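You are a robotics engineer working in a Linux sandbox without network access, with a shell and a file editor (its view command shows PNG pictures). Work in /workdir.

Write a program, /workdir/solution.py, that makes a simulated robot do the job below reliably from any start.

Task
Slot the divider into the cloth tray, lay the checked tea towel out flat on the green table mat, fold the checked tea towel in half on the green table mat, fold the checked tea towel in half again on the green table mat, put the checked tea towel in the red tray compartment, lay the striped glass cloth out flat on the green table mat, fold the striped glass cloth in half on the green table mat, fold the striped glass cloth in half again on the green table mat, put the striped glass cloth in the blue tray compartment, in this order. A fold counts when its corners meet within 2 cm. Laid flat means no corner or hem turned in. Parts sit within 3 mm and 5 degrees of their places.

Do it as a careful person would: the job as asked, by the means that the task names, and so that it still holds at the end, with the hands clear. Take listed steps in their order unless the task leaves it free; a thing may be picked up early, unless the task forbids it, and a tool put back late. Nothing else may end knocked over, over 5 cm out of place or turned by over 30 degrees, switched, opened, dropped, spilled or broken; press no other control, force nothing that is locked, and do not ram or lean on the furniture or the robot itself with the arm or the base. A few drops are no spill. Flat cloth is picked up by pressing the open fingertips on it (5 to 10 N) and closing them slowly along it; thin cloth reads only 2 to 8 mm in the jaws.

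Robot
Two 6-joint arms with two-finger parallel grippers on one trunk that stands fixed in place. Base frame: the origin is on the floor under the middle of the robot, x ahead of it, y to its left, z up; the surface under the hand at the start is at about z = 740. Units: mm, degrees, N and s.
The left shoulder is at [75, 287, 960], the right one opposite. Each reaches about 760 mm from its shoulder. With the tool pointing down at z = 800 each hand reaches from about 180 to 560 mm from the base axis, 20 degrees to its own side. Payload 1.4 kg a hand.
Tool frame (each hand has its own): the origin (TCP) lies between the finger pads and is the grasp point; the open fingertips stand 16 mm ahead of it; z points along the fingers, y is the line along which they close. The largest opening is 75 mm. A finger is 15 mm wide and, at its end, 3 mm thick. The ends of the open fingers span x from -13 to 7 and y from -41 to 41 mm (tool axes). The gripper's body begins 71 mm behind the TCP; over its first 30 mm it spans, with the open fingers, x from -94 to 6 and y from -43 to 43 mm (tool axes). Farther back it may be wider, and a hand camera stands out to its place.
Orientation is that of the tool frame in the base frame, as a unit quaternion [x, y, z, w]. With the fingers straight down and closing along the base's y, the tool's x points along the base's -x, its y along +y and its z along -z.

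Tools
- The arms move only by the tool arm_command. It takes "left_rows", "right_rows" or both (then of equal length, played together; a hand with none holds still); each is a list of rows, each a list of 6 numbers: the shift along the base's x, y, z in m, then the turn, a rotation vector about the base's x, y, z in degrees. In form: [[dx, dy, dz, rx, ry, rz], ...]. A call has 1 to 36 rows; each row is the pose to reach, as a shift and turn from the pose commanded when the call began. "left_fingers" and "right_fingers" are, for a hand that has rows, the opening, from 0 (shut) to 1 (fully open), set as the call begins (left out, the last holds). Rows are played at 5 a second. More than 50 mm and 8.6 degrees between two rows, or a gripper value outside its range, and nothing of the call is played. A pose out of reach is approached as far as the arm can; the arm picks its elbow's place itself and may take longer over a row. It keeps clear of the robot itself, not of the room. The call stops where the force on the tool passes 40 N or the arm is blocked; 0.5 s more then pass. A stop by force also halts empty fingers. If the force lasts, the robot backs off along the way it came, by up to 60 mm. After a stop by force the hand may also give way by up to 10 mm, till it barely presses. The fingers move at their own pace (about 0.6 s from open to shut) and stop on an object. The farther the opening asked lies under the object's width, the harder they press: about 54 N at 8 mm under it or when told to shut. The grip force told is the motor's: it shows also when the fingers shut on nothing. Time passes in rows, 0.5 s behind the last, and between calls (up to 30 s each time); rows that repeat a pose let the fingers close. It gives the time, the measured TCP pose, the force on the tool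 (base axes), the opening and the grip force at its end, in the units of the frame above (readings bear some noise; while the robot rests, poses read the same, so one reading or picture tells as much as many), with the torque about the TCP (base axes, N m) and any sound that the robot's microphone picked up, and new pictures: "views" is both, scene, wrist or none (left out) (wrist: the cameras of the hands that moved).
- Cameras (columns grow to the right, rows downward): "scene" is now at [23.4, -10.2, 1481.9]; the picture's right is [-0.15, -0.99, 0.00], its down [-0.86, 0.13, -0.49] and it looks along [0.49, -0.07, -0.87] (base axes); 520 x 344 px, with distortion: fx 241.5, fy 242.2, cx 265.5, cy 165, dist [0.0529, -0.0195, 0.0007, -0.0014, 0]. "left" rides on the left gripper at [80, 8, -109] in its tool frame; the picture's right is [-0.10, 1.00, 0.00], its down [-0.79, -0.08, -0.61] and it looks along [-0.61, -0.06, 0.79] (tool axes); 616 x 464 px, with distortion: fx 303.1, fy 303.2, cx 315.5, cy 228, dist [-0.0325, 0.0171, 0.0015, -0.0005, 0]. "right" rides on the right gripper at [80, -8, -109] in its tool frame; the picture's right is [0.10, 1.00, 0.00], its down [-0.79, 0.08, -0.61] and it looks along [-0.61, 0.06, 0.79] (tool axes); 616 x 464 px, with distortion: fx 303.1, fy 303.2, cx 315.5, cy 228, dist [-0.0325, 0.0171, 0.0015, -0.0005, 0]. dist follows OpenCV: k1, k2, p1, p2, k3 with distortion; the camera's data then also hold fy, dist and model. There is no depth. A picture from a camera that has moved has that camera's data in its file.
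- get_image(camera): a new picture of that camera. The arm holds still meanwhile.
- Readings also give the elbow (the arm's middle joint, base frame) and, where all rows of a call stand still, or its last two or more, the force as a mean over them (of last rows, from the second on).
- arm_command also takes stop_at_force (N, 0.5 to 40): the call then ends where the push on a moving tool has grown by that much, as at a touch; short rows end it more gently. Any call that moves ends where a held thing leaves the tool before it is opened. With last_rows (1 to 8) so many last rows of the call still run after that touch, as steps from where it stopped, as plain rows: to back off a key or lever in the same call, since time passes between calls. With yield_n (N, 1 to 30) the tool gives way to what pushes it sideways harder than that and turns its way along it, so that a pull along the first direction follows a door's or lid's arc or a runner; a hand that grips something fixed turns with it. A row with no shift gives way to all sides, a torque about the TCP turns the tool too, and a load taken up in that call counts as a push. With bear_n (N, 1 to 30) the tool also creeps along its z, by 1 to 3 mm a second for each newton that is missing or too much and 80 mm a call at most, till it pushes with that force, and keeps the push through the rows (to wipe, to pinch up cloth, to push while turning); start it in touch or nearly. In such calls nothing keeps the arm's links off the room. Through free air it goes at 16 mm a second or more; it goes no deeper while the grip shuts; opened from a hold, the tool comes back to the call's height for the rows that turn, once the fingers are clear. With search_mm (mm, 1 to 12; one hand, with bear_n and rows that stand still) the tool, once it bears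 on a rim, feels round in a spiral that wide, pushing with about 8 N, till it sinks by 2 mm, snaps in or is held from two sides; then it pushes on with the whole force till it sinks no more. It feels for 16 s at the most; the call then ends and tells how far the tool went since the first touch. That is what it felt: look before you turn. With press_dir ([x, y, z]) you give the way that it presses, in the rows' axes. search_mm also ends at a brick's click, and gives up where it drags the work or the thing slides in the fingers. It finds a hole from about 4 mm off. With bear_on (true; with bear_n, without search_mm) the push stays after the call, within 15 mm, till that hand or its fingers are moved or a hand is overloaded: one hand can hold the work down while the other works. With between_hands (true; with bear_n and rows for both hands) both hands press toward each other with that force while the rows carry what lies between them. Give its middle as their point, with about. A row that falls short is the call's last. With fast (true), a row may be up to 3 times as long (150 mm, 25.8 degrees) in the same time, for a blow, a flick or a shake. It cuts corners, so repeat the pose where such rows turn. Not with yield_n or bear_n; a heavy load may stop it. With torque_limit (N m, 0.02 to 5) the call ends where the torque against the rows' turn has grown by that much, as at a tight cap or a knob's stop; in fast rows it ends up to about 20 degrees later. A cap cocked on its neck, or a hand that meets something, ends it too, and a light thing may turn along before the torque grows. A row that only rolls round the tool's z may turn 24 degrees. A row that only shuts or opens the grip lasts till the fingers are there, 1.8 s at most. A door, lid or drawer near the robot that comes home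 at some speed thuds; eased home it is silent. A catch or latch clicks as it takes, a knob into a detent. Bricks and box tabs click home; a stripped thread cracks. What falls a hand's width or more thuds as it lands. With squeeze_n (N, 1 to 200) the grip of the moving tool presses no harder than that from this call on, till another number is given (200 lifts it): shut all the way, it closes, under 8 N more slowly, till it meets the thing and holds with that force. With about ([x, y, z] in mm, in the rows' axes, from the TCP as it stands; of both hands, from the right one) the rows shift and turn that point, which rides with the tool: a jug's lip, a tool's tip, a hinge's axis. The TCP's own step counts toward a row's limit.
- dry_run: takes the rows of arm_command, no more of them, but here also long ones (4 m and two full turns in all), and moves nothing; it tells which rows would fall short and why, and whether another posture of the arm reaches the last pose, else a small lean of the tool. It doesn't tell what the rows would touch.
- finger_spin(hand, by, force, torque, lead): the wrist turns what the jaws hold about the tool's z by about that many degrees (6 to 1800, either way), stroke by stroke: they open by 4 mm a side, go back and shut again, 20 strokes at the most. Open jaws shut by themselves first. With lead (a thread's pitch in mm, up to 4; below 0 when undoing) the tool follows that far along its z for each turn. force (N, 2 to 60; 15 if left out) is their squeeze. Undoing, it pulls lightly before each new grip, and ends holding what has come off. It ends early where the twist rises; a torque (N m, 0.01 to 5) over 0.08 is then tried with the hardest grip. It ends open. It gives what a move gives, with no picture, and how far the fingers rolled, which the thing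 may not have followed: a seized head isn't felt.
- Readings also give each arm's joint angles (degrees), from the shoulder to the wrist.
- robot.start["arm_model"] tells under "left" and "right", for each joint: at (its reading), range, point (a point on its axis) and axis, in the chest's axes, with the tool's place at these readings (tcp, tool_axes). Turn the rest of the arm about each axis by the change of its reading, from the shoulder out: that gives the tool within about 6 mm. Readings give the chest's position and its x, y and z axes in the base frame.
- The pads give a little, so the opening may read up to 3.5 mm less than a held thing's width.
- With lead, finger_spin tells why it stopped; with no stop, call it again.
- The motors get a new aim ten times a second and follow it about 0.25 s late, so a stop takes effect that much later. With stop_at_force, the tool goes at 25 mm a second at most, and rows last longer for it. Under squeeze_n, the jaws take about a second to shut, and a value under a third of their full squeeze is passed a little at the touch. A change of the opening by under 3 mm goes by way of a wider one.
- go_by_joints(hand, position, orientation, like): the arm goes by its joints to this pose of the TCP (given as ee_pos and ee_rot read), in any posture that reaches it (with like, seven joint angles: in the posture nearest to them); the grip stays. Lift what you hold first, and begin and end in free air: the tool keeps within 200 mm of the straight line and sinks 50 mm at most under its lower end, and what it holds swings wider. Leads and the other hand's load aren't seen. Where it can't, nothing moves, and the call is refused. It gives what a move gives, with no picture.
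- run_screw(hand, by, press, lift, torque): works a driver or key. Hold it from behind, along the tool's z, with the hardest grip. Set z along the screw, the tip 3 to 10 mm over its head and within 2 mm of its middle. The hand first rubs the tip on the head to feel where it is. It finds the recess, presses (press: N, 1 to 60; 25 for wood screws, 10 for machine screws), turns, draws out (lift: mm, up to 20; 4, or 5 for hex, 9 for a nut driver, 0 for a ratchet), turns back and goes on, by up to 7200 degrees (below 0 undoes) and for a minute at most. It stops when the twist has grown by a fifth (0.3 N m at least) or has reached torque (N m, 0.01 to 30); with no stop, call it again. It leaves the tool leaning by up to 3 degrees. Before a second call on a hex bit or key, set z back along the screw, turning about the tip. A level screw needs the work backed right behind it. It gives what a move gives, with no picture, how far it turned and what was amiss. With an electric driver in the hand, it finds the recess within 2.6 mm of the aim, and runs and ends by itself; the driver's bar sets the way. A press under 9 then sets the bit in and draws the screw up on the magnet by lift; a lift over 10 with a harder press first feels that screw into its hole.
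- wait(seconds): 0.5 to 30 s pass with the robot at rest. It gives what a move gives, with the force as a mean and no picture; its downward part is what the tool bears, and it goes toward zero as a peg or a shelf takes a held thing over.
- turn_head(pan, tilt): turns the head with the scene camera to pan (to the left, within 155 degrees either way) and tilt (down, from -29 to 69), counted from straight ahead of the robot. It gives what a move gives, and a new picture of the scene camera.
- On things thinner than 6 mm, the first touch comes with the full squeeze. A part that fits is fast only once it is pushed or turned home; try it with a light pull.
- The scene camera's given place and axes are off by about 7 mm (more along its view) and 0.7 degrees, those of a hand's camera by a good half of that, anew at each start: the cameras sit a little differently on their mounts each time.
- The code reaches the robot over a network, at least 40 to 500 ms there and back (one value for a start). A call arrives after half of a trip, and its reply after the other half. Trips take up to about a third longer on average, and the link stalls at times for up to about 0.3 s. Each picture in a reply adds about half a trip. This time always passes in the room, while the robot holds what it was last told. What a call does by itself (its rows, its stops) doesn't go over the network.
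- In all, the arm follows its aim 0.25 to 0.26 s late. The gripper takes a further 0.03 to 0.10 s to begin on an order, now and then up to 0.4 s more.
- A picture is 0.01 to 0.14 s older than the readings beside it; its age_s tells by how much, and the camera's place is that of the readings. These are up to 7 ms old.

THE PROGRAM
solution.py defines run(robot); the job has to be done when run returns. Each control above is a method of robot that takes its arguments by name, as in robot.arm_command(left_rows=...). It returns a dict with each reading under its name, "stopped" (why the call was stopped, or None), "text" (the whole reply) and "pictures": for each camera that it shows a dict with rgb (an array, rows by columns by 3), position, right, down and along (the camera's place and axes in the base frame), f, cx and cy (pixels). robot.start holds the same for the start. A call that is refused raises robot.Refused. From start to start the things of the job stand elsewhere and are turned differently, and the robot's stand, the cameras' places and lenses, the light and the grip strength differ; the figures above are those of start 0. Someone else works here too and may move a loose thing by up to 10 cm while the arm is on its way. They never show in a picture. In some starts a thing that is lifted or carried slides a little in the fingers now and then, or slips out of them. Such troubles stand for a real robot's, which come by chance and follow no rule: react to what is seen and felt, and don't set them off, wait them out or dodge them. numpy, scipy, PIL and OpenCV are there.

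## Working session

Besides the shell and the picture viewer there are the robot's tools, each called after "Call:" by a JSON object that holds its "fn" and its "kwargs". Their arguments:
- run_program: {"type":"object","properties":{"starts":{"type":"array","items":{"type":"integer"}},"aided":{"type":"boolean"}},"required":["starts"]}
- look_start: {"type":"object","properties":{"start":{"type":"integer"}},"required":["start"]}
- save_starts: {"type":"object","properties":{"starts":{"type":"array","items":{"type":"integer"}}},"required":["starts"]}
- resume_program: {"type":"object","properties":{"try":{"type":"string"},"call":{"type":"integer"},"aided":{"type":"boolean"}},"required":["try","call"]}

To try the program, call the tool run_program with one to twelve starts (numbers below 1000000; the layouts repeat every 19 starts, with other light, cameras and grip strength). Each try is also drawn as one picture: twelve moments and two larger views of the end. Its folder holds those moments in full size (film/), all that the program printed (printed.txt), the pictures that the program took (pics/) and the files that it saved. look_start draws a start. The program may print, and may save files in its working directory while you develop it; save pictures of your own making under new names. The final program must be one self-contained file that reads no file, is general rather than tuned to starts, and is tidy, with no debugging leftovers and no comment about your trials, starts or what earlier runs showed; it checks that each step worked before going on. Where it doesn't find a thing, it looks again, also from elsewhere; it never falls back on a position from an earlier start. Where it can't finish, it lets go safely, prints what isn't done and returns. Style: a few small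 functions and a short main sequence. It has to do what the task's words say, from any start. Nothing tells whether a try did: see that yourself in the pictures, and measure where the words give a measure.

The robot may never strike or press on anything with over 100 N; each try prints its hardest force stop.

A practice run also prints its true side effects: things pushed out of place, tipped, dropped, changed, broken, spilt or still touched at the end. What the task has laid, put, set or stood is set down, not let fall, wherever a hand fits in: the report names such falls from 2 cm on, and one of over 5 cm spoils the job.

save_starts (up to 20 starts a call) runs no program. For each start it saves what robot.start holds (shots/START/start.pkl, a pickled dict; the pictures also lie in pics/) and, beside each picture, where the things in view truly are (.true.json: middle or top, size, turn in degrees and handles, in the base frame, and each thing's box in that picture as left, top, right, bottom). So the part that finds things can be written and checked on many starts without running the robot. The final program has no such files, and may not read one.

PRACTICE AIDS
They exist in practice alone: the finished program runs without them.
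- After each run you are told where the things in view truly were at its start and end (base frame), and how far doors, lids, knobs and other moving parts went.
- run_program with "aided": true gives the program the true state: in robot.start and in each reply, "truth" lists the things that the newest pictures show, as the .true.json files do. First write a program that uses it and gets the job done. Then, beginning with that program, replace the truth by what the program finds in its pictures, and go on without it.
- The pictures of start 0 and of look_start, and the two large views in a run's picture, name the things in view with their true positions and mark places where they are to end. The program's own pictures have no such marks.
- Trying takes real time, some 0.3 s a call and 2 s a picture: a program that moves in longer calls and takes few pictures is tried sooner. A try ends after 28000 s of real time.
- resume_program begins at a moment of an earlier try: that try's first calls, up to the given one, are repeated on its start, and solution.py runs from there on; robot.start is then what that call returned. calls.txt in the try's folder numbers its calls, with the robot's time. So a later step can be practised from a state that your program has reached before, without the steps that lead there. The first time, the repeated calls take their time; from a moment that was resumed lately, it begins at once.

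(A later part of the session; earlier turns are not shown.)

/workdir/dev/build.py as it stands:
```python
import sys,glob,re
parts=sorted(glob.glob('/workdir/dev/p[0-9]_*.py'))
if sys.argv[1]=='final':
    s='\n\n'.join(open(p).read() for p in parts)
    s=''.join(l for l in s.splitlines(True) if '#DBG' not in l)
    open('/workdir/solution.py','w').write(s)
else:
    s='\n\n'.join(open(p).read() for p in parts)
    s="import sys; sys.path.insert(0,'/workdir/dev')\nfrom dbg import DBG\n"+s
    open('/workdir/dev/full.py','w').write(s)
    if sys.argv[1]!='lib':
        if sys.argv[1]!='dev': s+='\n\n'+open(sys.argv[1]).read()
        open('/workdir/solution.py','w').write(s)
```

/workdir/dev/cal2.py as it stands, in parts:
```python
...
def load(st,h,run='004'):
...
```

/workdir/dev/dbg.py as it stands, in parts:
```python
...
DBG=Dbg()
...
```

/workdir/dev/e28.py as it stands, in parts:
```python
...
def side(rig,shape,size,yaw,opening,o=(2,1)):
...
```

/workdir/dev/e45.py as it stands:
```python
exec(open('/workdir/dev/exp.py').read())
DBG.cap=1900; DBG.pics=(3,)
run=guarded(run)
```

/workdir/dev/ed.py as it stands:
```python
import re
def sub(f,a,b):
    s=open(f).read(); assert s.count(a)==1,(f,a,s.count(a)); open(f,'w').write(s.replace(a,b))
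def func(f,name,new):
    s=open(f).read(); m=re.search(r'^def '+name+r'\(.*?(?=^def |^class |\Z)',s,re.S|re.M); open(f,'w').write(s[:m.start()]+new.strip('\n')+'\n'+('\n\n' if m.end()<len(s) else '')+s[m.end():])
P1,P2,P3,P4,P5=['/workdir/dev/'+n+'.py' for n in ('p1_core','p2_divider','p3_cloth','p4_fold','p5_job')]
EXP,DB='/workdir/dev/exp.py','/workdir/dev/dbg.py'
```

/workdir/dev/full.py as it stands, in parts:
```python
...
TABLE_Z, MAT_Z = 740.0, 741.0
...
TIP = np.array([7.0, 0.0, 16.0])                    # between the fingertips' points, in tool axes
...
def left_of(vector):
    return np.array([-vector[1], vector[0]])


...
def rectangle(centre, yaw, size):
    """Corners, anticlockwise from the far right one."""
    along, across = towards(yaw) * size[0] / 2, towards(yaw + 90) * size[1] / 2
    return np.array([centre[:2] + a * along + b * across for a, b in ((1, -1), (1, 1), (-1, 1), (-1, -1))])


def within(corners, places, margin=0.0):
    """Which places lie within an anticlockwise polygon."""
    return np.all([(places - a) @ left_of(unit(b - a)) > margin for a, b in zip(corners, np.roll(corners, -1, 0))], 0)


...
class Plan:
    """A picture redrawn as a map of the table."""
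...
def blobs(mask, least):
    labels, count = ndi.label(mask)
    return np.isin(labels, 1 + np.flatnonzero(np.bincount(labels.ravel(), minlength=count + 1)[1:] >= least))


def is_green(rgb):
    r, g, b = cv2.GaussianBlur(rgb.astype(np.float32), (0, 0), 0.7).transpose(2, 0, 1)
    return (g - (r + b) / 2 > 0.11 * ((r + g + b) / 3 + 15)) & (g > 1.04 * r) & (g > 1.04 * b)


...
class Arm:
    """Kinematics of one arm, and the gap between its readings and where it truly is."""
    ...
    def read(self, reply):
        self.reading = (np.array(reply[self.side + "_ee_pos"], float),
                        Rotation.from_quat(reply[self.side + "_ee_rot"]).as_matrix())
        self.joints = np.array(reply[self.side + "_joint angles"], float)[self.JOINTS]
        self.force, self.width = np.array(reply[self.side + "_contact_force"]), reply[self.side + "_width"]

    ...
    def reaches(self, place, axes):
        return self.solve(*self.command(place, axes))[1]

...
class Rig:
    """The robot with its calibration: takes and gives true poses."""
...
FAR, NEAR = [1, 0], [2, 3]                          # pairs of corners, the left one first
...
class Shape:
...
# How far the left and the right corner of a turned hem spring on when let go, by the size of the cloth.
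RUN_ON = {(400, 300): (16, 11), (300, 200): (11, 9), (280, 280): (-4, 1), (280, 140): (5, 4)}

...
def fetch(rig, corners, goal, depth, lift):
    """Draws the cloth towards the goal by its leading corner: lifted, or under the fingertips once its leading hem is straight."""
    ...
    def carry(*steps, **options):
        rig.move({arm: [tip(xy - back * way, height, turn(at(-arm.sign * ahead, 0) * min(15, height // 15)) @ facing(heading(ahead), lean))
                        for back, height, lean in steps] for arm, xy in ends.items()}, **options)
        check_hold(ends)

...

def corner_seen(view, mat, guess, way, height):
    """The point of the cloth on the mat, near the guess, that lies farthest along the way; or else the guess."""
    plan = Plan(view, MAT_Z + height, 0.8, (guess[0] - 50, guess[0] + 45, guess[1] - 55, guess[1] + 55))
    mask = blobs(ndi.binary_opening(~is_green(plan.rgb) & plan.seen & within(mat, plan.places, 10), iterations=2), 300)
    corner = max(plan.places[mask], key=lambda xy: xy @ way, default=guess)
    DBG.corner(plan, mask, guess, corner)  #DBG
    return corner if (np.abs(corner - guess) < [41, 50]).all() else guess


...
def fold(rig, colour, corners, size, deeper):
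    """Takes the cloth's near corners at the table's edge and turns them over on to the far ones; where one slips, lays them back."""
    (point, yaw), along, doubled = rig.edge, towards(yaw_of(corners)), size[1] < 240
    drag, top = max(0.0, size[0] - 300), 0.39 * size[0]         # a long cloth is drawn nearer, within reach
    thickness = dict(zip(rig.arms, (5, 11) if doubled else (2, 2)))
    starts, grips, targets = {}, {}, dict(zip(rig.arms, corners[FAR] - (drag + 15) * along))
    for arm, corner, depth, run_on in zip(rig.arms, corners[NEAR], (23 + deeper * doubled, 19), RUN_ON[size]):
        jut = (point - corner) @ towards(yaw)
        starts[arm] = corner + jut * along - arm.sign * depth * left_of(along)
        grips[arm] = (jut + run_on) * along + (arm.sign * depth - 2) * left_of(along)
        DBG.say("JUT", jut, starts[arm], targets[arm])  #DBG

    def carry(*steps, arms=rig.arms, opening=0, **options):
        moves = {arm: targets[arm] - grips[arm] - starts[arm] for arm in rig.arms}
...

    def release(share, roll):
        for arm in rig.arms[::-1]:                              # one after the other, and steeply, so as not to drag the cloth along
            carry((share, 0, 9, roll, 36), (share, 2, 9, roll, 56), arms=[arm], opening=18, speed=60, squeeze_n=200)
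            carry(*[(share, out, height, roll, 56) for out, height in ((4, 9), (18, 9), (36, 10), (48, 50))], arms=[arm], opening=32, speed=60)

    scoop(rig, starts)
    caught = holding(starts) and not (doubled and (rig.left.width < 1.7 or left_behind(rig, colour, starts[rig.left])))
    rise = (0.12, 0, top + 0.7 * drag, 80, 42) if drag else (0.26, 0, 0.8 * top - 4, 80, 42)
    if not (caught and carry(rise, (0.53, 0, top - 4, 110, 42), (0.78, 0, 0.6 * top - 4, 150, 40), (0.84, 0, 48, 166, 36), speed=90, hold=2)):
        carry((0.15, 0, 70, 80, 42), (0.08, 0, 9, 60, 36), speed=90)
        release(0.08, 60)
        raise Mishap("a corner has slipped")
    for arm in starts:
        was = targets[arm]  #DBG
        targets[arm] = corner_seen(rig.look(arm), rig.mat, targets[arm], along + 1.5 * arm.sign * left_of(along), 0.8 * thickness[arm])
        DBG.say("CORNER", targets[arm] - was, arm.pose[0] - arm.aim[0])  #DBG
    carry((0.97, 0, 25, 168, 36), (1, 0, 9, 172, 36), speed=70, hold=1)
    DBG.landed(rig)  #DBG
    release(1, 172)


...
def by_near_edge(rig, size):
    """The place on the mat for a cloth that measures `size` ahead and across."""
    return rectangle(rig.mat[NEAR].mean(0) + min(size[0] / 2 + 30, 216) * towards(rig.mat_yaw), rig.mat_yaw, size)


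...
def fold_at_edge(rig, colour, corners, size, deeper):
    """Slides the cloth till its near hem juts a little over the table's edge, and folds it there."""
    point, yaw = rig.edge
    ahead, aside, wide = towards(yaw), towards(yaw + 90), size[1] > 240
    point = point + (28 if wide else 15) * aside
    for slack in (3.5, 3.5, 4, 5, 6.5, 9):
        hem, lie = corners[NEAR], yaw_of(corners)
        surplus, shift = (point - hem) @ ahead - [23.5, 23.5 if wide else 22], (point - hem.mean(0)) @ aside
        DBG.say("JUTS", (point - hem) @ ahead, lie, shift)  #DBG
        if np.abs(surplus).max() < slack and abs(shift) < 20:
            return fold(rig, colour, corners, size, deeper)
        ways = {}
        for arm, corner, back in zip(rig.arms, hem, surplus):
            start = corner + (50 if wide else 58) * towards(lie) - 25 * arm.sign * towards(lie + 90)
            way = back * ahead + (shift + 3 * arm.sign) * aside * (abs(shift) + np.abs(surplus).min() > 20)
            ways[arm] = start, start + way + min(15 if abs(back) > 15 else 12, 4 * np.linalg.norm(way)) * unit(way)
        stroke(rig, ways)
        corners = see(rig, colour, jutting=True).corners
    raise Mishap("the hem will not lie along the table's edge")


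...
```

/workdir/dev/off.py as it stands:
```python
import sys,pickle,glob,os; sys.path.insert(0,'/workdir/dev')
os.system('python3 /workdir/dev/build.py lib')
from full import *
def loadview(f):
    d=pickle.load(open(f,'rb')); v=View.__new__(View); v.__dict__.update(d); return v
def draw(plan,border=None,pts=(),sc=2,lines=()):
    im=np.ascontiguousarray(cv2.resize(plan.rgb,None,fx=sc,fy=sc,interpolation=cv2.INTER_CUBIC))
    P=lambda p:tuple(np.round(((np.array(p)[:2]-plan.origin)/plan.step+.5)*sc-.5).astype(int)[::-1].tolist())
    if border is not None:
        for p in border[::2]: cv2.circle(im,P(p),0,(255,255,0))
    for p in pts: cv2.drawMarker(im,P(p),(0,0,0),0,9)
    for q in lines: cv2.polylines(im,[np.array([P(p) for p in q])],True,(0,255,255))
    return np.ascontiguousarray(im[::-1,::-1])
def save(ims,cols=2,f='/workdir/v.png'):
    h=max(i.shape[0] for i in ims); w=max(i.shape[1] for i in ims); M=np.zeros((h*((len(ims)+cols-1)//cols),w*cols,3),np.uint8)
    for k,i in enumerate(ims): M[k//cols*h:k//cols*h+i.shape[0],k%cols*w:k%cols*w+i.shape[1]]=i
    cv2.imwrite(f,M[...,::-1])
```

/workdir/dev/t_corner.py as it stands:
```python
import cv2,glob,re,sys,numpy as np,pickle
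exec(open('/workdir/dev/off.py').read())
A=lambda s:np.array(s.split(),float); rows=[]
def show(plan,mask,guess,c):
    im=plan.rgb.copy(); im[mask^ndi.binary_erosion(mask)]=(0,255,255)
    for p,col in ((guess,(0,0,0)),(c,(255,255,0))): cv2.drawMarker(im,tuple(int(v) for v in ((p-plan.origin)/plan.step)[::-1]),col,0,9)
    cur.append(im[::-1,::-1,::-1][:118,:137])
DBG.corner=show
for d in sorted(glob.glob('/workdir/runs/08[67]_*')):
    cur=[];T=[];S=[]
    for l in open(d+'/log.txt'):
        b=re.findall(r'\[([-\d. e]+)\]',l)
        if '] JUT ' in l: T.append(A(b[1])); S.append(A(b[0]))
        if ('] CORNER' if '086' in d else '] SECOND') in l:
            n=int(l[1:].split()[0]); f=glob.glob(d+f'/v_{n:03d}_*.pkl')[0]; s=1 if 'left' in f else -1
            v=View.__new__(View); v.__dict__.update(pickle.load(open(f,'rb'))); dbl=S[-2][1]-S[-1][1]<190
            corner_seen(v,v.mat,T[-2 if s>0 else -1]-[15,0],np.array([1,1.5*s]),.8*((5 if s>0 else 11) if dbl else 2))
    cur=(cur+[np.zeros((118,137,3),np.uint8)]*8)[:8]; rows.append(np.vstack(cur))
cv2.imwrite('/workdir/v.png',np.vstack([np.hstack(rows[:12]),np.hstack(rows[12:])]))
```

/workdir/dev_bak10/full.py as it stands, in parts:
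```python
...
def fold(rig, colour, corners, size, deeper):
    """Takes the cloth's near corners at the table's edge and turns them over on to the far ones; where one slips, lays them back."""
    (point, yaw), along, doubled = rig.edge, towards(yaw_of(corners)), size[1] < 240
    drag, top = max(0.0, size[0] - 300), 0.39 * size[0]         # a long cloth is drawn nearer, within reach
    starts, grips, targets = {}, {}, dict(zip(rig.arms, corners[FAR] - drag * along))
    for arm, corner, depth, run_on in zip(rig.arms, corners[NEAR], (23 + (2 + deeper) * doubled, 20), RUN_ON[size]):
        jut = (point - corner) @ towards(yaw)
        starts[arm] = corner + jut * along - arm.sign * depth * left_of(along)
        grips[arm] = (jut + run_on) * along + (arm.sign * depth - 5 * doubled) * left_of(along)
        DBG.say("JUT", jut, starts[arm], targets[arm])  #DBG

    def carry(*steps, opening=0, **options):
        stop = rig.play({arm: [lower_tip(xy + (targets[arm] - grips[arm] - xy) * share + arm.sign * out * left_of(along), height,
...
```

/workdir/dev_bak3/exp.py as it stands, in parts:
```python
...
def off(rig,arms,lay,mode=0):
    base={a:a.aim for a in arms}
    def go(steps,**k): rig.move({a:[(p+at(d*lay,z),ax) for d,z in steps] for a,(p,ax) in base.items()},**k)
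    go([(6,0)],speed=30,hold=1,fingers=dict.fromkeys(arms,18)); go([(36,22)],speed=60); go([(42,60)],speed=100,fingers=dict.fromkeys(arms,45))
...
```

View /workdir/v.png

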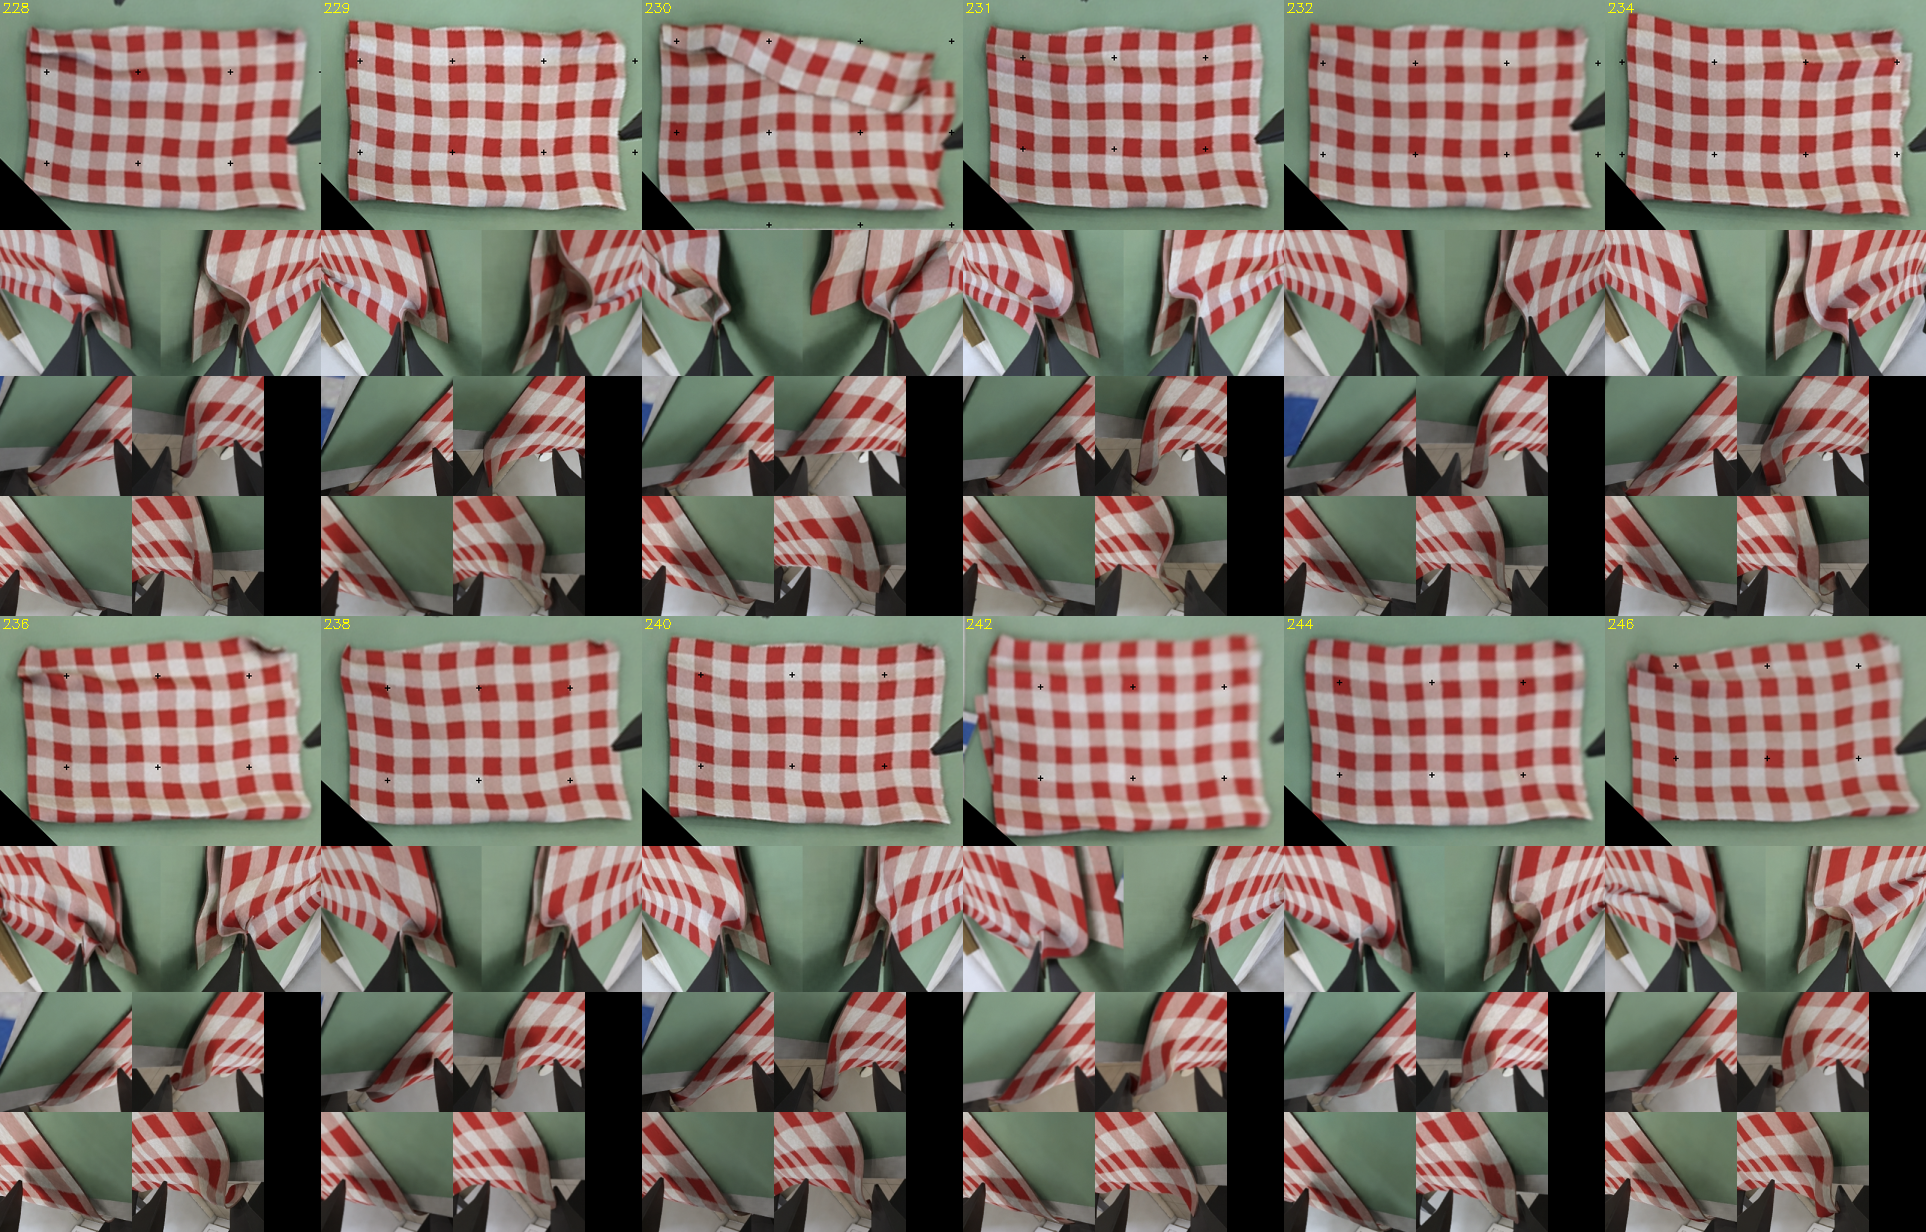

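```bash
cd /workdir; cat > /tmp/ed2.py <<'E'
exec(open('/workdir/dev/ed.py').read())
func(P4,'corner_seen','''
def corner_seen(view, mat, guess, ahead, outward, creased):
    """The cloth's far corner near the guess, or else the guess. A crease stands up, so there the hem is read beside it."""
    plan = Plan(view, MAT_Z + (6 if creased else 2), 0.8, (guess[0] - 50, guess[0] + 45, guess[1] - 62, guess[1] + 62))
    mask = blobs(ndi.binary_opening(~is_green(plan.rgb) & plan.seen & within(mat, plan.places, 10), iterations=2), 300)
    corner = max(plan.places[mask], key=(ahead + 1.5 * outward).dot, default=guess)
    if creased:
        offsets = plan.places[mask] - corner
        corner = corner + ahead * max(offsets[np.abs(offsets @ outward + 42) < 1] @ ahead, default=0)
    DBG.corner(plan, mask, guess, corner)  #DBG
    return corner if (np.abs(corner - guess + [3, 0]) < [44, 55]).all() else guess
''')
sub(P4,'along + 1.5 * arm.sign * left_of(along), 0.8 * thickness[arm])','along, arm.sign * left_of(along), doubled and arm is rig.right)')
sub(P4,'''    drag, top = max(0.0, size[0] - 300), 0.39 * size[0]         # a long cloth is drawn nearer, within reach
''','''    drag, radius = max(15, size[0] - 280), size[0] / 2 - 23     # the lift draws the cloth nearer: a long one within reach
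''')
sub(P4,'corners[FAR] - (drag + 15) * along','corners[FAR] - drag * along')
sub(P4,'''    rise = (0.12, 0, top + 0.7 * drag, 80, 42) if drag else (0.26, 0, 0.8 * top - 4, 80, 42)
    if not (caught and carry(rise, (0.53, 0, top - 4, 110, 42), (0.78, 0, 0.6 * top - 4, 150, 40), (0.84, 0, 48, 166, 36), speed=90, hold=2)):
''','''    rise = (0.13, 0, 1.26 * radius, 80, 42) if drag > 50 else (0.26, 0, 0.7 * radius, 80, 42)
    arc = [(1 - back * radius / (4 * radius + 46 - drag - size[0] / 2 - radius - 23), 0, height, roll, slope) for back, height, roll, slope in
           ((0.95, 0.9 * radius, 110, 42), (0.45, 0.53 * radius, 150, 40), (0.34, 46, 166, 36))]
    if not (caught and carry(rise, *arc, speed=90, hold=2)):
''')
sub(P4,'(4 * radius + 46 - drag - size[0] / 2 - radius - 23)','(2 * radius - drag)')
sub(P4,'{(400, 300): (16, 11), (300, 200): (11, 9), (280, 280): (-4, 1), (280, 140): (5, 4)}','{(400, 300): (5, 3), (300, 200): (9, 5), (280, 280): (-4, 1), (280, 140): (0, 2)}')
sub(P5,'- [23.5, 23.5 if wide else 22]','- [21 if wide else 23, 20.5]')
E
python3 /tmp/ed2.py; sed -i 's/np.array(\[1,1.5\*s\]),.8.*/np.array([1,0.]),np.array([0.,s]),dbl and s<0)/; s/:137\]/:154]/; s/118,137/118,154/' dev/t_corner.py; python3 dev/t_corner.py; python3 -c "
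import cv2; a=cv2.imread('v.png'); cv2.imwrite('v.png',cv2.resize(a[:944],None,fx=.7,fy=.7,interpolation=cv2.INTER_AREA))"
cat > /tmp/t.py <<'E'
exec(open('/workdir/dev/off.py').read())
import full,types
st=pickle.load(open('/workdir/runs/087_start253/m_cal.pkl','rb'))
rig=Rig.__new__(Rig); rig.__dict__.update(st['rig']); rig.arms=tuple(Arm.__new__(Arm) for _ in range(2))
for a,d in zip(rig.arms,st['arms']): a.__dict__.update(d); a.width=2.5
rig.left,rig.right=rig.arms
def play(paths,**k):
    for a,p in paths.items():
        if p:
            print('  ',a.side[0],[((q[0]+q[1]@TIP-[0,0,741]).round().astype(int).tolist(),int(a.reaches(q[0],q[1]))) for q in p]); a.aim=p[-1][:2]
rig.play=play; rig.can_follow=lambda *a:True; rig.look=lambda *a:None
full.left_behind=lambda *a:False; full.corner_seen=lambda v,m,g,*a:g; DBG.scooped=DBG.landed=lambda *a:None
full.scoop=lambda *a:None
for size in ((400,300),(280,140)):
    fold(rig,'red',rectangle(np.array([253+size[0]/2,-5]),0,size),size,0)
c=np.array([[470,240],[495,470],[335,490],[295,255.]]); goal=by_near_edge(rig,(280,280))
fetch(rig,c,goal+[0.18*(goal.mean(0)-c.mean(0))[0],280/3-90],17,False)
E
python3 /tmp/t.py;  python3 dev/build.py dev/e45.py
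```

```text
[0 0s] JUT 20.58 [273.6 122. ] [533. 145.]
[0 0s] JUT 22.97 [ 276. -136.] [ 533. -155.]
   l [([304, 122, 225], 1), ([339, 123, 161], 1), ([428, 123, 96], 1), ([447, 123, 48], 1)]
   r [([306, -136, 225], 1), ([341, -135, 161], 1), ([428, -135, 96], 1), ([448, -135, 48], 1)]
[0 0s] CORNER [0. 0.] [-238.5  385.6  159.6]
[0 0s] CORNER [0. 0.] [-238.2 -374.6  159.8]
   l [([500, 124, 27], 1), ([507, 124, 11], 1)]
   r [([500, -134, 27], 1), ([507, -134, 11], 1)]
   r [([506, -129, 18], 1), ([506, -129, 16], 1)]
   r [([505, -125, 20], 1), ([505, -139, 20], 1), ([505, -157, 21], 1), ([505, -169, 61], 1)]
   l [([506, 119, 18], 1), ([506, 119, 16], 1)]
   l [([505, 115, 20], 1), ([505, 129, 20], 1), ([505, 147, 21], 1), ([505, 159, 61], 1)]
[0 0s] JUT 21.22 [274.2  42. ] [518.  65.]
[0 0s] JUT 22.33 [275.3 -56. ] [518. -75.]
   l [([332, 43, 87], 1), ([384, 43, 110], 1), ([443, 44, 67], 1), ([456, 44, 51], 1)]
   r [([332, -55, 93], 1), ([383, -54, 116], 1), ([441, -53, 73], 1), ([454, -53, 57], 1)]
[0 0s] CORNER [0. 0.] [-247.5  465.5  156.6]
[0 0s] CORNER [0. 0.] [-244.6 -456.4  150.8]
   l [([490, 44, 30], 1), ([497, 44, 14], 1)]
   r [([487, -52, 36], 1), ([494, -52, 20], 1)]
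   r [([492, -47, 27], 1), ([492, -47, 25], 1)]
   r [([491, -43, 29], 1), ([491, -57, 29], 1), ([491, -75, 30], 1), ([491, -87, 70], 1)]
   l [([496, 39, 21], 1), ([496, 39, 19], 1)]
   l [([495, 35, 23], 1), ([495, 49, 23], 1), ([495, 67, 24], 1), ([495, 79, 64], 1)]
   l [([455, 258, 75], 1), ([455, 258, 25], 1)]
   l [([455, 258, 8], 1)]
   l [([701, -5, 2], 0)]
   l [([495, 258, 0], 1), ([535, 258, 0], 1), ([575, 258, 0], 0), ([545, 199, 0], 0), ([515, 140, 0], 0), ([485, 81, 0], 1), ([455, 22, 0], 0), ([480, -8, 0], 0), ([505, -38, 0], 0), ([530, -68, 0], 0)]
   l [([212, 515, 242], 1)]
```

View /workdir/v.png

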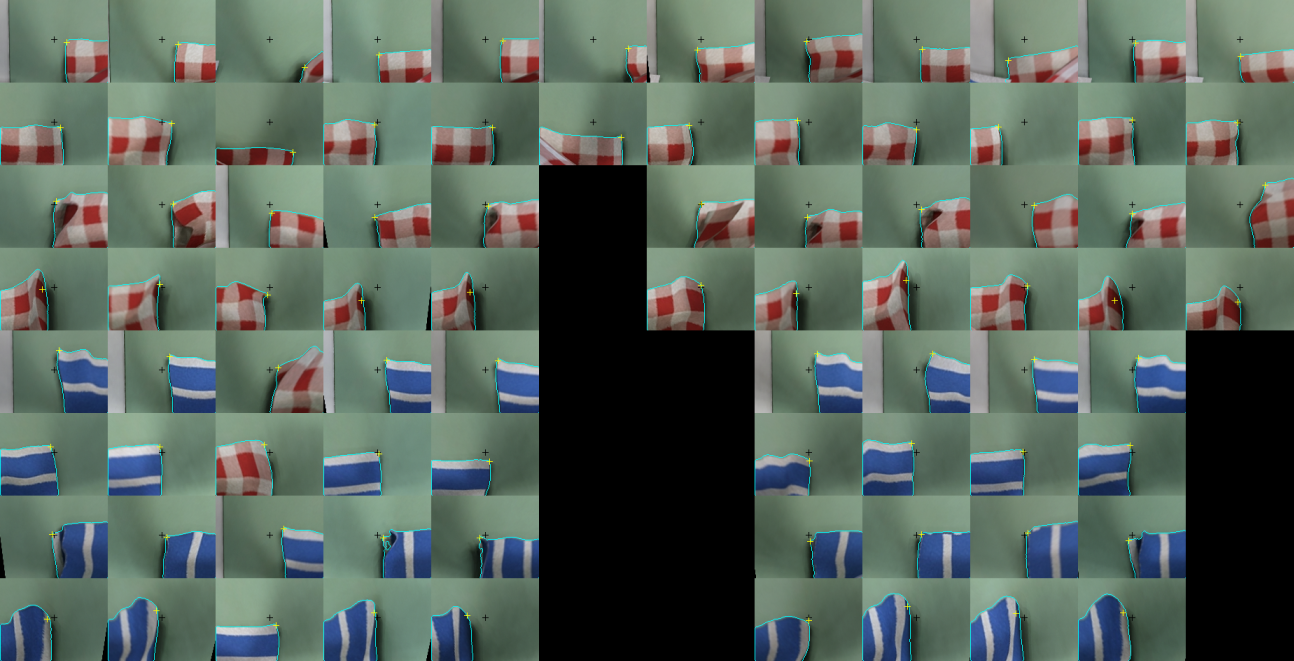

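Call:
{"fn": "run_program", "kwargs": {"starts": [266,267,268,269,270,271,272,273,274,275,276,277]}}

```text
start 266: the program ran to its end; ended at 668 s after 363 calls; force stops 0; side effects: none; picture: runs/089_start266/film.png
truly, at the start (base frame, mm): cloth tray middle [504.0, -421.0, 760.0], turned -90.0 degrees; tray divider middle [436.0, -261.0, 766.0], turned 0.0 degrees; checked tea towel middle [607.0, 301.0, 754.0]; green table mat top [575.0, -30.0, 741.0], turned -90.0 degrees; red tray compartment top [602.0, -421.0, 746.0], turned -90.0 degrees; striped glass cloth middle [398.0, 305.0, 750.0]; blue tray compartment top [406.0, -421.0, 746.0], turned -90.0 degrees
truly, at the end (base frame, mm): cloth tray middle [504.0, -421.0, 760.0], turned -90.0 degrees; tray divider middle [504.0, -420.0, 772.0], turned -90.0 degrees; checked tea towel middle [608.0, -426.0, 752.0]; green table mat top [575.0, -30.0, 741.0], turned -90.0 degrees; striped glass cloth middle [389.0, -16.0, 743.0]
truly, parts that move: brown carton left top flap turns from 90 (shut) to 0 (open) degrees: 0 at the start, 0 to 0 on the way, 0 at the end; brown carton left wall turns from 90 (shut) to 0 (open) degrees: 2 at the start, 2 to 2 on the way, 2 at the end

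start 267: the program ran to its end; ended at 636 s after 384 calls; force stops 0; side effects: none; picture: runs/089_start267/film.png
truly, at the start (base frame, mm): cloth tray middle [502.0, -422.0, 760.0], turned -91.0 degrees; tray divider middle [465.0, -266.0, 766.0], turned -3.0 degrees; checked tea towel middle [607.0, 301.0, 754.0]; green table mat top [575.0, -30.0, 741.0], turned -90.0 degrees; red tray compartment top [600.0, -423.0, 746.0], turned -91.0 degrees; striped glass cloth middle [398.0, 305.0, 750.0]; blue tray compartment top [404.0, -420.0, 746.0], turned -91.0 degrees
truly, at the end (base frame, mm): cloth tray middle [507.0, -397.0, 760.0], turned -97.0 degrees; tray divider middle [507.0, -397.0, 772.0], turned -97.0 degrees; checked tea towel middle [604.0, -409.0, 752.0]; green table mat top [575.0, -30.0, 741.0], turned -90.0 degrees; red tray compartment top [604.0, -409.0, 746.0], turned -97.0 degrees; striped glass cloth middle [448.0, -15.0, 744.0]; blue tray compartment top [409.0, -386.0, 746.0], turned -97.0 degrees; lemon curd jar middle [385.0, -660.0, 766.0], turned -90.0 degrees; shortbread box middle [505.0, -660.0, 756.0], turned 3.0 degrees; plum jam jar middle [375.0, -755.0, 766.0], turned -90.0 degrees
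truly, parts that move: brown carton left top flap turns from 90 (shut) to 0 (open) degrees: 0 at the start, 0 to 0 on the way, 0 at the end; brown carton left wall turns from 90 (shut) to 0 (open) degrees: 2 at the start, 2 to 2 on the way, 2 at the end

start 268: the program ran to its end; ended at 644 s after 391 calls; force stops 0; side effects: none; picture: runs/089_start268/film.png
truly, at the start (base frame, mm): cloth tray middle [505.0, -430.0, 760.0], turned -90.0 degrees; tray divider middle [456.0, -264.0, 766.0], turned 2.0 degrees; checked tea towel middle [607.0, 301.0, 754.0]; green table mat top [575.0, -30.0, 741.0], turned -90.0 degrees; red tray compartment top [603.0, -430.0, 746.0], turned -90.0 degrees; striped glass cloth middle [398.0, 305.0, 750.0]; blue tray compartment top [407.0, -430.0, 746.0], turned -90.0 degrees
truly, at the end (base frame, mm): cloth tray middle [505.0, -430.0, 760.0], turned -90.0 degrees; tray divider middle [505.0, -429.0, 772.0], turned -90.0 degrees; checked tea towel middle [399.0, -21.0, 743.0]; green table mat top [575.0, -30.0, 741.0], turned -90.0 degrees; striped glass cloth middle [400.0, 302.0, 750.0]; blue tray compartment top [407.0, -430.0, 746.0], turned -90.0 degrees
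fold_at_edge: a corner has slipped
fold_at_edge: the hem will not lie along the table's edge
fold_at_edge: the hem will not lie along the table's edge

start 269: the program ran to its end; ended at 665 s after 331 calls; force stops 0; side effects: striped cloth is still touched; picture: runs/089_start269/film.png
truly, at the start (base frame, mm): cloth tray middle [505.0, -430.0, 760.0], turned -90.0 degrees; tray divider middle [501.0, -266.0, 766.0], turned -2.0 degrees; checked tea towel middle [607.0, 301.0, 754.0]; green table mat top [575.0, -30.0, 741.0], turned -90.0 degrees; red tray compartment top [603.0, -430.0, 746.0], turned -90.0 degrees; striped glass cloth middle [398.0, 305.0, 750.0]; blue tray compartment top [407.0, -430.0, 746.0], turned -90.0 degrees; lemon curd jar middle [385.0, -660.0, 766.0], turned -90.0 degrees; plum jam jar middle [375.0, -755.0, 766.0], turned -90.0 degrees; shortbread box middle [505.0, -660.0, 756.0], turned 3.0 degrees; fudge box middle [490.0, -750.0, 755.0], turned -4.0 degrees
truly, at the end (base frame, mm): cloth tray middle [505.0, -430.0, 760.0], turned -90.0 degrees; tray divider middle [504.0, -429.0, 772.0], turned -90.0 degrees; checked tea towel middle [614.0, -429.0, 752.0]; green table mat top [575.0, -30.0, 741.0], turned -90.0 degrees; red tray compartment top [603.0, -430.0, 746.0], turned -90.0 degrees; striped glass cloth middle [389.0, -2.0, 743.0]
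truly, parts that move: brown carton left top flap turns from 90 (shut) to 0 (open) degrees: 0 at the start, 0 to 0 on the way, 0 at the end; brown carton left wall turns from 90 (shut) to 0 (open) degrees: 2 at the start, 2 to 2 on the way, 2 at the end

start 270: the program ran to its end; ended at 697 s after 409 calls; force stops 0; side effects: striped cloth is still touched; picture: runs/089_start270/film.png
truly, at the start (base frame, mm): cloth tray middle [499.0, -427.0, 760.0], turned -89.0 degrees; tray divider middle [570.0, -261.0, 766.0], turned -1.0 degrees; checked tea towel middle [607.0, 301.0, 754.0]; green table mat top [575.0, -30.0, 741.0], turned -90.0 degrees; red tray compartment top [597.0, -425.0, 746.0], turned -89.0 degrees; striped glass cloth middle [398.0, 305.0, 750.0]; blue tray compartment top [401.0, -428.0, 746.0], turned -89.0 degrees; lemon curd jar middle [385.0, -660.0, 766.0], turned -90.0 degrees; plum jam jar middle [375.0, -755.0, 766.0], turned -90.0 degrees; shortbread box middle [505.0, -660.0, 756.0], turned 3.0 degrees; fudge box middle [490.0, -750.0, 755.0], turned -4.0 degrees
truly, at the end (base frame, mm): cloth tray middle [499.0, -427.0, 760.0], turned -89.0 degrees; checked tea towel middle [599.0, -430.0, 752.0]; green table mat top [575.0, -30.0, 741.0], turned -90.0 degrees; striped glass cloth middle [383.0, -21.0, 742.0]
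truly, parts that move: brown carton left top flap turns from 90 (shut) to 0 (open) degrees: 0 at the start, 0 to 0 on the way, 0 at the end; brown carton left wall turns from 90 (shut) to 0 (open) degrees: 2 at the start, 2 to 2 on the way, 2 at the end
insert_divider: stopped in row 1 (right hand): the held thing left the tool; the commanded pose is now the measured one
fold_at_edge: the hem will not lie along the table's edge

start 271: the program ran to its end; ended at 642 s after 375 calls; force stops 0; side effects: none; picture: runs/089_start271/film.png
truly, at the start (base frame, mm): cloth tray middle [537.0, -426.0, 760.0], turned -89.0 degrees; tray divider middle [466.0, -266.0, 766.0], turned -1.0 degrees; checked tea towel middle [607.0, 301.0, 754.0]; green table mat top [575.0, -30.0, 741.0], turned -90.0 degrees; red tray compartment top [635.0, -424.0, 746.0], turned -89.0 degrees; striped glass cloth middle [398.0, 305.0, 750.0]; blue tray compartment top [439.0, -429.0, 746.0], turned -89.0 degrees
truly, at the end (base frame, mm): cloth tray middle [537.0, -426.0, 760.0], turned -89.0 degrees; tray divider middle [537.0, -426.0, 772.0], turned -88.0 degrees; checked tea towel middle [634.0, -425.0, 751.0]; green table mat top [575.0, -30.0, 741.0], turned -90.0 degrees; striped glass cloth middle [460.0, -27.0, 747.0]
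truly, parts that move: brown carton left top flap turns from 90 (shut) to 0 (open) degrees: 0 at the start, 0 to 0 on the way, 0 at the end; brown carton left wall turns from 90 (shut) to 0 (open) degrees: 2 at the start, 2 to 2 on the way, 2 at the end

start 272: the program ran to its end; ended at 660 s after 372 calls; force stops 4, the hardest at 40 N; side effects: checked towel is still touched; picture: runs/089_start272/film.png
truly, at the start (base frame, mm): cloth tray middle [505.0, -422.0, 760.0], turned -91.0 degrees; tray divider middle [475.0, -267.0, 766.0], turned 0.0 degrees; checked tea towel middle [607.0, 301.0, 754.0]; green table mat top [575.0, -30.0, 741.0], turned -90.0 degrees; red tray compartment top [603.0, -424.0, 746.0], turned -91.0 degrees; striped glass cloth middle [398.0, 305.0, 750.0]; blue tray compartment top [407.0, -419.0, 746.0], turned -91.0 degrees
truly, at the end (base frame, mm): cloth tray middle [505.0, -422.0, 760.0], turned -91.0 degrees; tray divider middle [505.0, -421.0, 772.0], turned -92.0 degrees; checked tea towel middle [603.0, -419.0, 753.0]; green table mat top [575.0, -30.0, 741.0], turned -90.0 degrees; red tray compartment top [603.0, -424.0, 746.0], turned -91.0 degrees; striped glass cloth middle [398.0, 302.0, 750.0]; blue tray compartment top [407.0, -419.0, 746.0], turned -91.0 degrees; lemon curd jar middle [385.0, -660.0, 766.0], turned -90.0 degrees; fudge box middle [490.0, -750.0, 755.0], turned -4.0 degrees; plum jam jar middle [375.0, -755.0, 766.0], turned -90.0 degrees; brown carton left top flap middle [550.0, -905.0, 748.0], turned to 0.0 degrees (shut 90.0, open 0.0); brown carton left wall middle [475.0, -905.0, 748.0], turned to 2.0 degrees (shut 90.0, open 0.0)
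truly, parts that move: brown carton left top flap turns from 90 (shut) to 0 (open) degrees: 0 at the start, 0 to 0 on the way, 0 at the end; brown carton left wall turns from 90 (shut) to 0 (open) degrees: 2 at the start, 2 to 2 on the way, 2 at the end
fold_at_edge: stopped in row 7 (right hand): the force on the tool passed its limit at 40 N (the readings are from after the stop); the commanded pose is now the measured one
fold_at_edge: stopped in row 6 (right hand): the force on the tool passed its limit at 40 N (the readings are from after the stop); the commanded pose is now the measured one
fold_at_edge: stopped in row 6 (right hand): the force on the tool passed its limit at 40 N (the readings are from after the stop); the commanded pose is now the measured one
fold_at_edge: stopped in row 6 (right hand): the force on the tool passed its limit at 40 N (the readings are from after the stop); the commanded pose is now the measured one

start 273: the program ran to its end; ended at 656 s after 325 calls; force stops 0; side effects: none; picture: runs/089_start273/film.png
truly, at the start (base frame, mm): cloth tray middle [523.0, -425.0, 760.0], turned -89.0 degrees; tray divider middle [465.0, -271.0, 766.0], turned 2.0 degrees; checked tea towel middle [607.0, 301.0, 754.0]; green table mat top [575.0, -30.0, 741.0], turned -90.0 degrees; red tray compartment top [621.0, -424.0, 746.0], turned -89.0 degrees; striped glass cloth middle [398.0, 305.0, 750.0]; blue tray compartment top [425.0, -426.0, 746.0], turned -89.0 degrees; lemon curd jar middle [385.0, -660.0, 766.0], turned -90.0 degrees; plum jam jar middle [375.0, -755.0, 766.0], turned -90.0 degrees; shortbread box middle [505.0, -660.0, 756.0], turned 3.0 degrees; fudge box middle [490.0, -750.0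, 755.0], turned -4.0 degrees
truly, at the end (base frame, mm): cloth tray middle [523.0, -425.0, 760.0], turned -89.0 degrees; tray divider middle [523.0, -424.0, 772.0], turned -90.0 degrees; checked tea towel middle [627.0, -422.0, 751.0]; green table mat top [575.0, -30.0, 741.0], turned -90.0 degrees; red tray compartment top [621.0, -424.0, 746.0], turned -89.0 degrees; striped glass cloth middle [462.0, -2.0, 745.0]; blue tray compartment top [425.0, -426.0, 746.0], turned -89.0 degrees; lemon curd jar middle [385.0, -660.0, 766.0], turned -90.0 degrees; shortbread box middle [505.0, -660.0, 756.0], turned 3.0 degrees
truly, parts that move: brown carton left top flap turns from 90 (shut) to 0 (open) degrees: 0 at the start, 0 to 0 on the way, 0 at the end; brown carton left wall turns from 90 (shut) to 0 (open) degrees: 2 at the start, 2 to 2 on the way, 2 at the end; brown carton front top flap turns from 90 (shut) to 0 (open) degrees: 0 at the start, 0 to 0 on the way, 0 at the end

start 274: the program ran to its end; ended at 700 s after 373 calls; force stops 0; side effects: none; picture: runs/089_start274/film.png
truly, at the start (base frame, mm): cloth tray middle [573.0, -420.0, 760.0], turned -90.0 degrees; tray divider middle [467.0, -271.0, 766.0], turned 0.0 degrees; checked tea towel middle [607.0, 301.0, 754.0]; green table mat top [575.0, -30.0, 741.0], turned -90.0 degrees; red tray compartment top [671.0, -420.0, 746.0], turned -90.0 degrees; striped glass cloth middle [398.0, 305.0, 750.0]; blue tray compartment top [475.0, -421.0, 746.0], turned -90.0 degrees; lemon curd jar middle [385.0, -660.0, 766.0], turned -90.0 degrees; plum jam jar middle [375.0, -755.0, 766.0], turned -90.0 degrees; shortbread box middle [505.0, -660.0, 756.0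], turned 3.0 degrees; fudge box middle [490.0, -750.0, 755.0], turned -4.0 degrees
truly, at the end (base frame, mm): cloth tray middle [573.0, -420.0, 760.0], turned -90.0 degrees; tray divider middle [574.0, -420.0, 772.0], turned -90.0 degrees; checked tea towel middle [677.0, -425.0, 753.0]; green table mat top [575.0, -30.0, 741.0], turned -90.0 degrees; red tray compartment top [671.0, -420.0, 746.0], turned -90.0 degrees; striped glass cloth middle [389.0, -3.0, 742.0]
truly, parts that move: brown carton left top flap turns from 90 (shut) to 0 (open) degrees: 0 at the start, 0 to 0 on the way, 0 at the end; brown carton left wall turns from 90 (shut) to 0 (open) degrees: 2 at the start, 2 to 2 on the way, 2 at the end
fold_at_edge: out of reach
fold_at_edge: out of reach
fold_at_edge: out of reach
fold_at_edge: out of reach

start 275: the program ran to its end; ended at 715 s after 389 calls; force stops 0; side effects: striped cloth is still touched; picture: runs/089_start275/film.png
truly, at the start (base frame, mm): cloth tray middle [559.0, -422.0, 760.0], turned -90.0 degrees; tray divider middle [475.0, -267.0, 766.0], turned 0.0 degrees; checked tea towel middle [607.0, 301.0, 754.0]; green table mat top [575.0, -30.0, 741.0], turned -90.0 degrees; red tray compartment top [657.0, -421.0, 746.0], turned -90.0 degrees; striped glass cloth middle [398.0, 305.0, 750.0]; blue tray compartment top [461.0, -422.0, 746.0], turned -90.0 degrees; lemon curd jar middle [385.0, -660.0, 766.0], turned -90.0 degrees; plum jam jar middle [375.0, -755.0, 766.0], turned -90.0 degrees; shortbread box middle [505.0, -660.0, 756.0], turned 3.0 degrees; fudge box middle [490.0, -750.0, 755.0], turned -4.0 degrees
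truly, at the end (base frame, mm): cloth tray middle [559.0, -422.0, 760.0], turned -90.0 degrees; tray divider middle [558.0, -421.0, 772.0], turned -90.0 degrees; checked tea towel middle [665.0, -424.0, 752.0]; green table mat top [575.0, -30.0, 741.0], turned -90.0 degrees; striped glass cloth middle [387.0, -1.0, 741.0]
truly, parts that move: brown carton left top flap turns from 90 (shut) to 0 (open) degrees: 0 at the start, 0 to 0 on the way, 0 at the end; brown carton left wall turns from 90 (shut) to 0 (open) degrees: 2 at the start, 2 to 2 on the way, 2 at the end
fold_at_edge: out of reach
fold_at_edge: stopped in row 10 (right hand): the arm was blocked; the commanded pose is now the measured one
fold_at_edge: stopped in row 10 (right hand): the arm was blocked (forearm on the other arm); the commanded pose is now the measured one

start 276: the program ran to its end; ended at 476 s after 295 calls; force stops 0; side effects: none; picture: runs/089_start276/film.png
truly, at the start (base frame, mm): cloth tray middle [544.0, -428.0, 760.0], turned -89.0 degrees; tray divider middle [487.0, -263.0, 766.0], turned 3.0 degrees; checked tea towel middle [607.0, 301.0, 754.0]; green table mat top [575.0, -30.0, 741.0], turned -90.0 degrees; red tray compartment top [642.0, -427.0, 746.0], turned -89.0 degrees; striped glass cloth middle [397.0, 305.0, 750.0]; blue tray compartment top [446.0, -430.0, 746.0], turned -89.0 degrees; lemon curd jar middle [385.0, -660.0, 766.0], turned -90.0 degrees; plum jam jar middle [375.0, -755.0, 766.0], turned -90.0 degrees; shortbread box middle [505.0, -660.0, 756.0], turned 3.0 degrees; fudge box middle [490.0, -750.0, 755.0], turned -4.0 degrees
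truly, at the end (base frame, mm): cloth tray middle [532.0, -549.0, 760.0], turned -106.0 degrees; tray divider middle [532.0, -548.0, 772.0], turned -106.0 degrees; checked tea towel middle [710.0, -252.0, 747.0]; green table mat top [575.0, -30.0, 741.0], turned -90.0 degrees; red tray compartment top [626.0, -575.0, 746.0], turned -106.0 degrees; striped glass cloth middle [398.0, 303.0, 750.0]; blue tray compartment top [438.0, -522.0, 746.0], turned -106.0 degrees; lemon curd jar middle [384.0, -663.0, 766.0], turned -88.0 degrees; plum jam jar middle [375.0, -755.0, 766.0], turned -90.0 degrees; shortbread box middle [484.0, -692.0, 756.0], turned -16.0 degrees; fudge box middle [490.0, -750.0, 755.0], turned -4.0 degrees
truly, parts that move: brown carton left top flap turns from 90 (shut) to 0 (open) degrees: 0 at the start, 0 to 0 on the way, 0 at the end; brown carton left wall turns from 90 (shut) to 0 (open) degrees: 2 at the start, 2 to 2 on the way, 2 at the end; brown carton front top flap turns from 90 (shut) to 0 (open) degrees: 0 at the start, 0 to 0 on the way, 0 at the end; brown carton left bottom flap turns from 90 (shut) to 0 (open) degrees: 0 at the start, 0 to 0 on the way, 0 at the end
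insert_divider: the divider's end rests on the rim
draw_in: the fingers catch only some of the layers
draw_in: a spot on the cloth is out of reach
draw_in: a spot on the cloth is out of reach
Not done: the checked tea towel, the striped glass cloth (it cannot be taken up).

start 277: the program ran to its end; ended at 649 s after 409 calls; force stops 0; side effects: striped cloth is still touched; picture: runs/089_start277/film.png
truly, at the start (base frame, mm): cloth tray middle [507.0, -418.0, 760.0], turned -91.0 degrees; tray divider middle [485.0, -262.0, 766.0], turned 2.0 degrees; checked tea towel middle [607.0, 301.0, 754.0]; green table mat top [575.0, -30.0, 741.0], turned -90.0 degrees; red tray compartment top [605.0, -419.0, 746.0], turned -91.0 degrees; striped glass cloth middle [398.0, 305.0, 750.0]; blue tray compartment top [409.0, -417.0, 746.0], turned -91.0 degrees; lemon curd jar middle [385.0, -660.0, 766.0], turned -90.0 degrees; plum jam jar middle [375.0, -755.0, 766.0], turned -90.0 degrees; shortbread box middle [505.0, -660.0, 756.0], turned 3.0 degrees; fudge box middle [490.0, -750.0, 755.0], turned -4.0 degrees; brown carton left bottom flap middle [400.0, -905.0, 748.0], turned to 0.0 degrees (shut 90.0, open 0.0); brown carton left wall middle [475.0, -905.0, 748.0], turned to 2.0 degrees (shut 90.0, open 0.0)
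truly, at the end (base frame, mm): cloth tray middle [508.0, -418.0, 760.0], turned -91.0 degrees; checked tea towel middle [611.0, -422.0, 751.0]; green table mat top [575.0, -30.0, 741.0], turned -90.0 degrees; striped glass cloth middle [385.0, -22.0, 744.0]
truly, parts that move: brown carton left bottom flap turns from 90 (shut) to 0 (open) degrees: 0 at the start, 0 to 0 on the way, 0 at the end; brown carton left wall turns from 90 (shut) to 0 (open) degrees: 2 at the start, 2 to 2 on the way, 2 at the end; brown carton left top flap turns from 90 (shut) to 0 (open) degrees: 0 at the start, 0 to 0 on the way, 0 at the end
fold_at_edge: the hem will not lie along the table's edge
```

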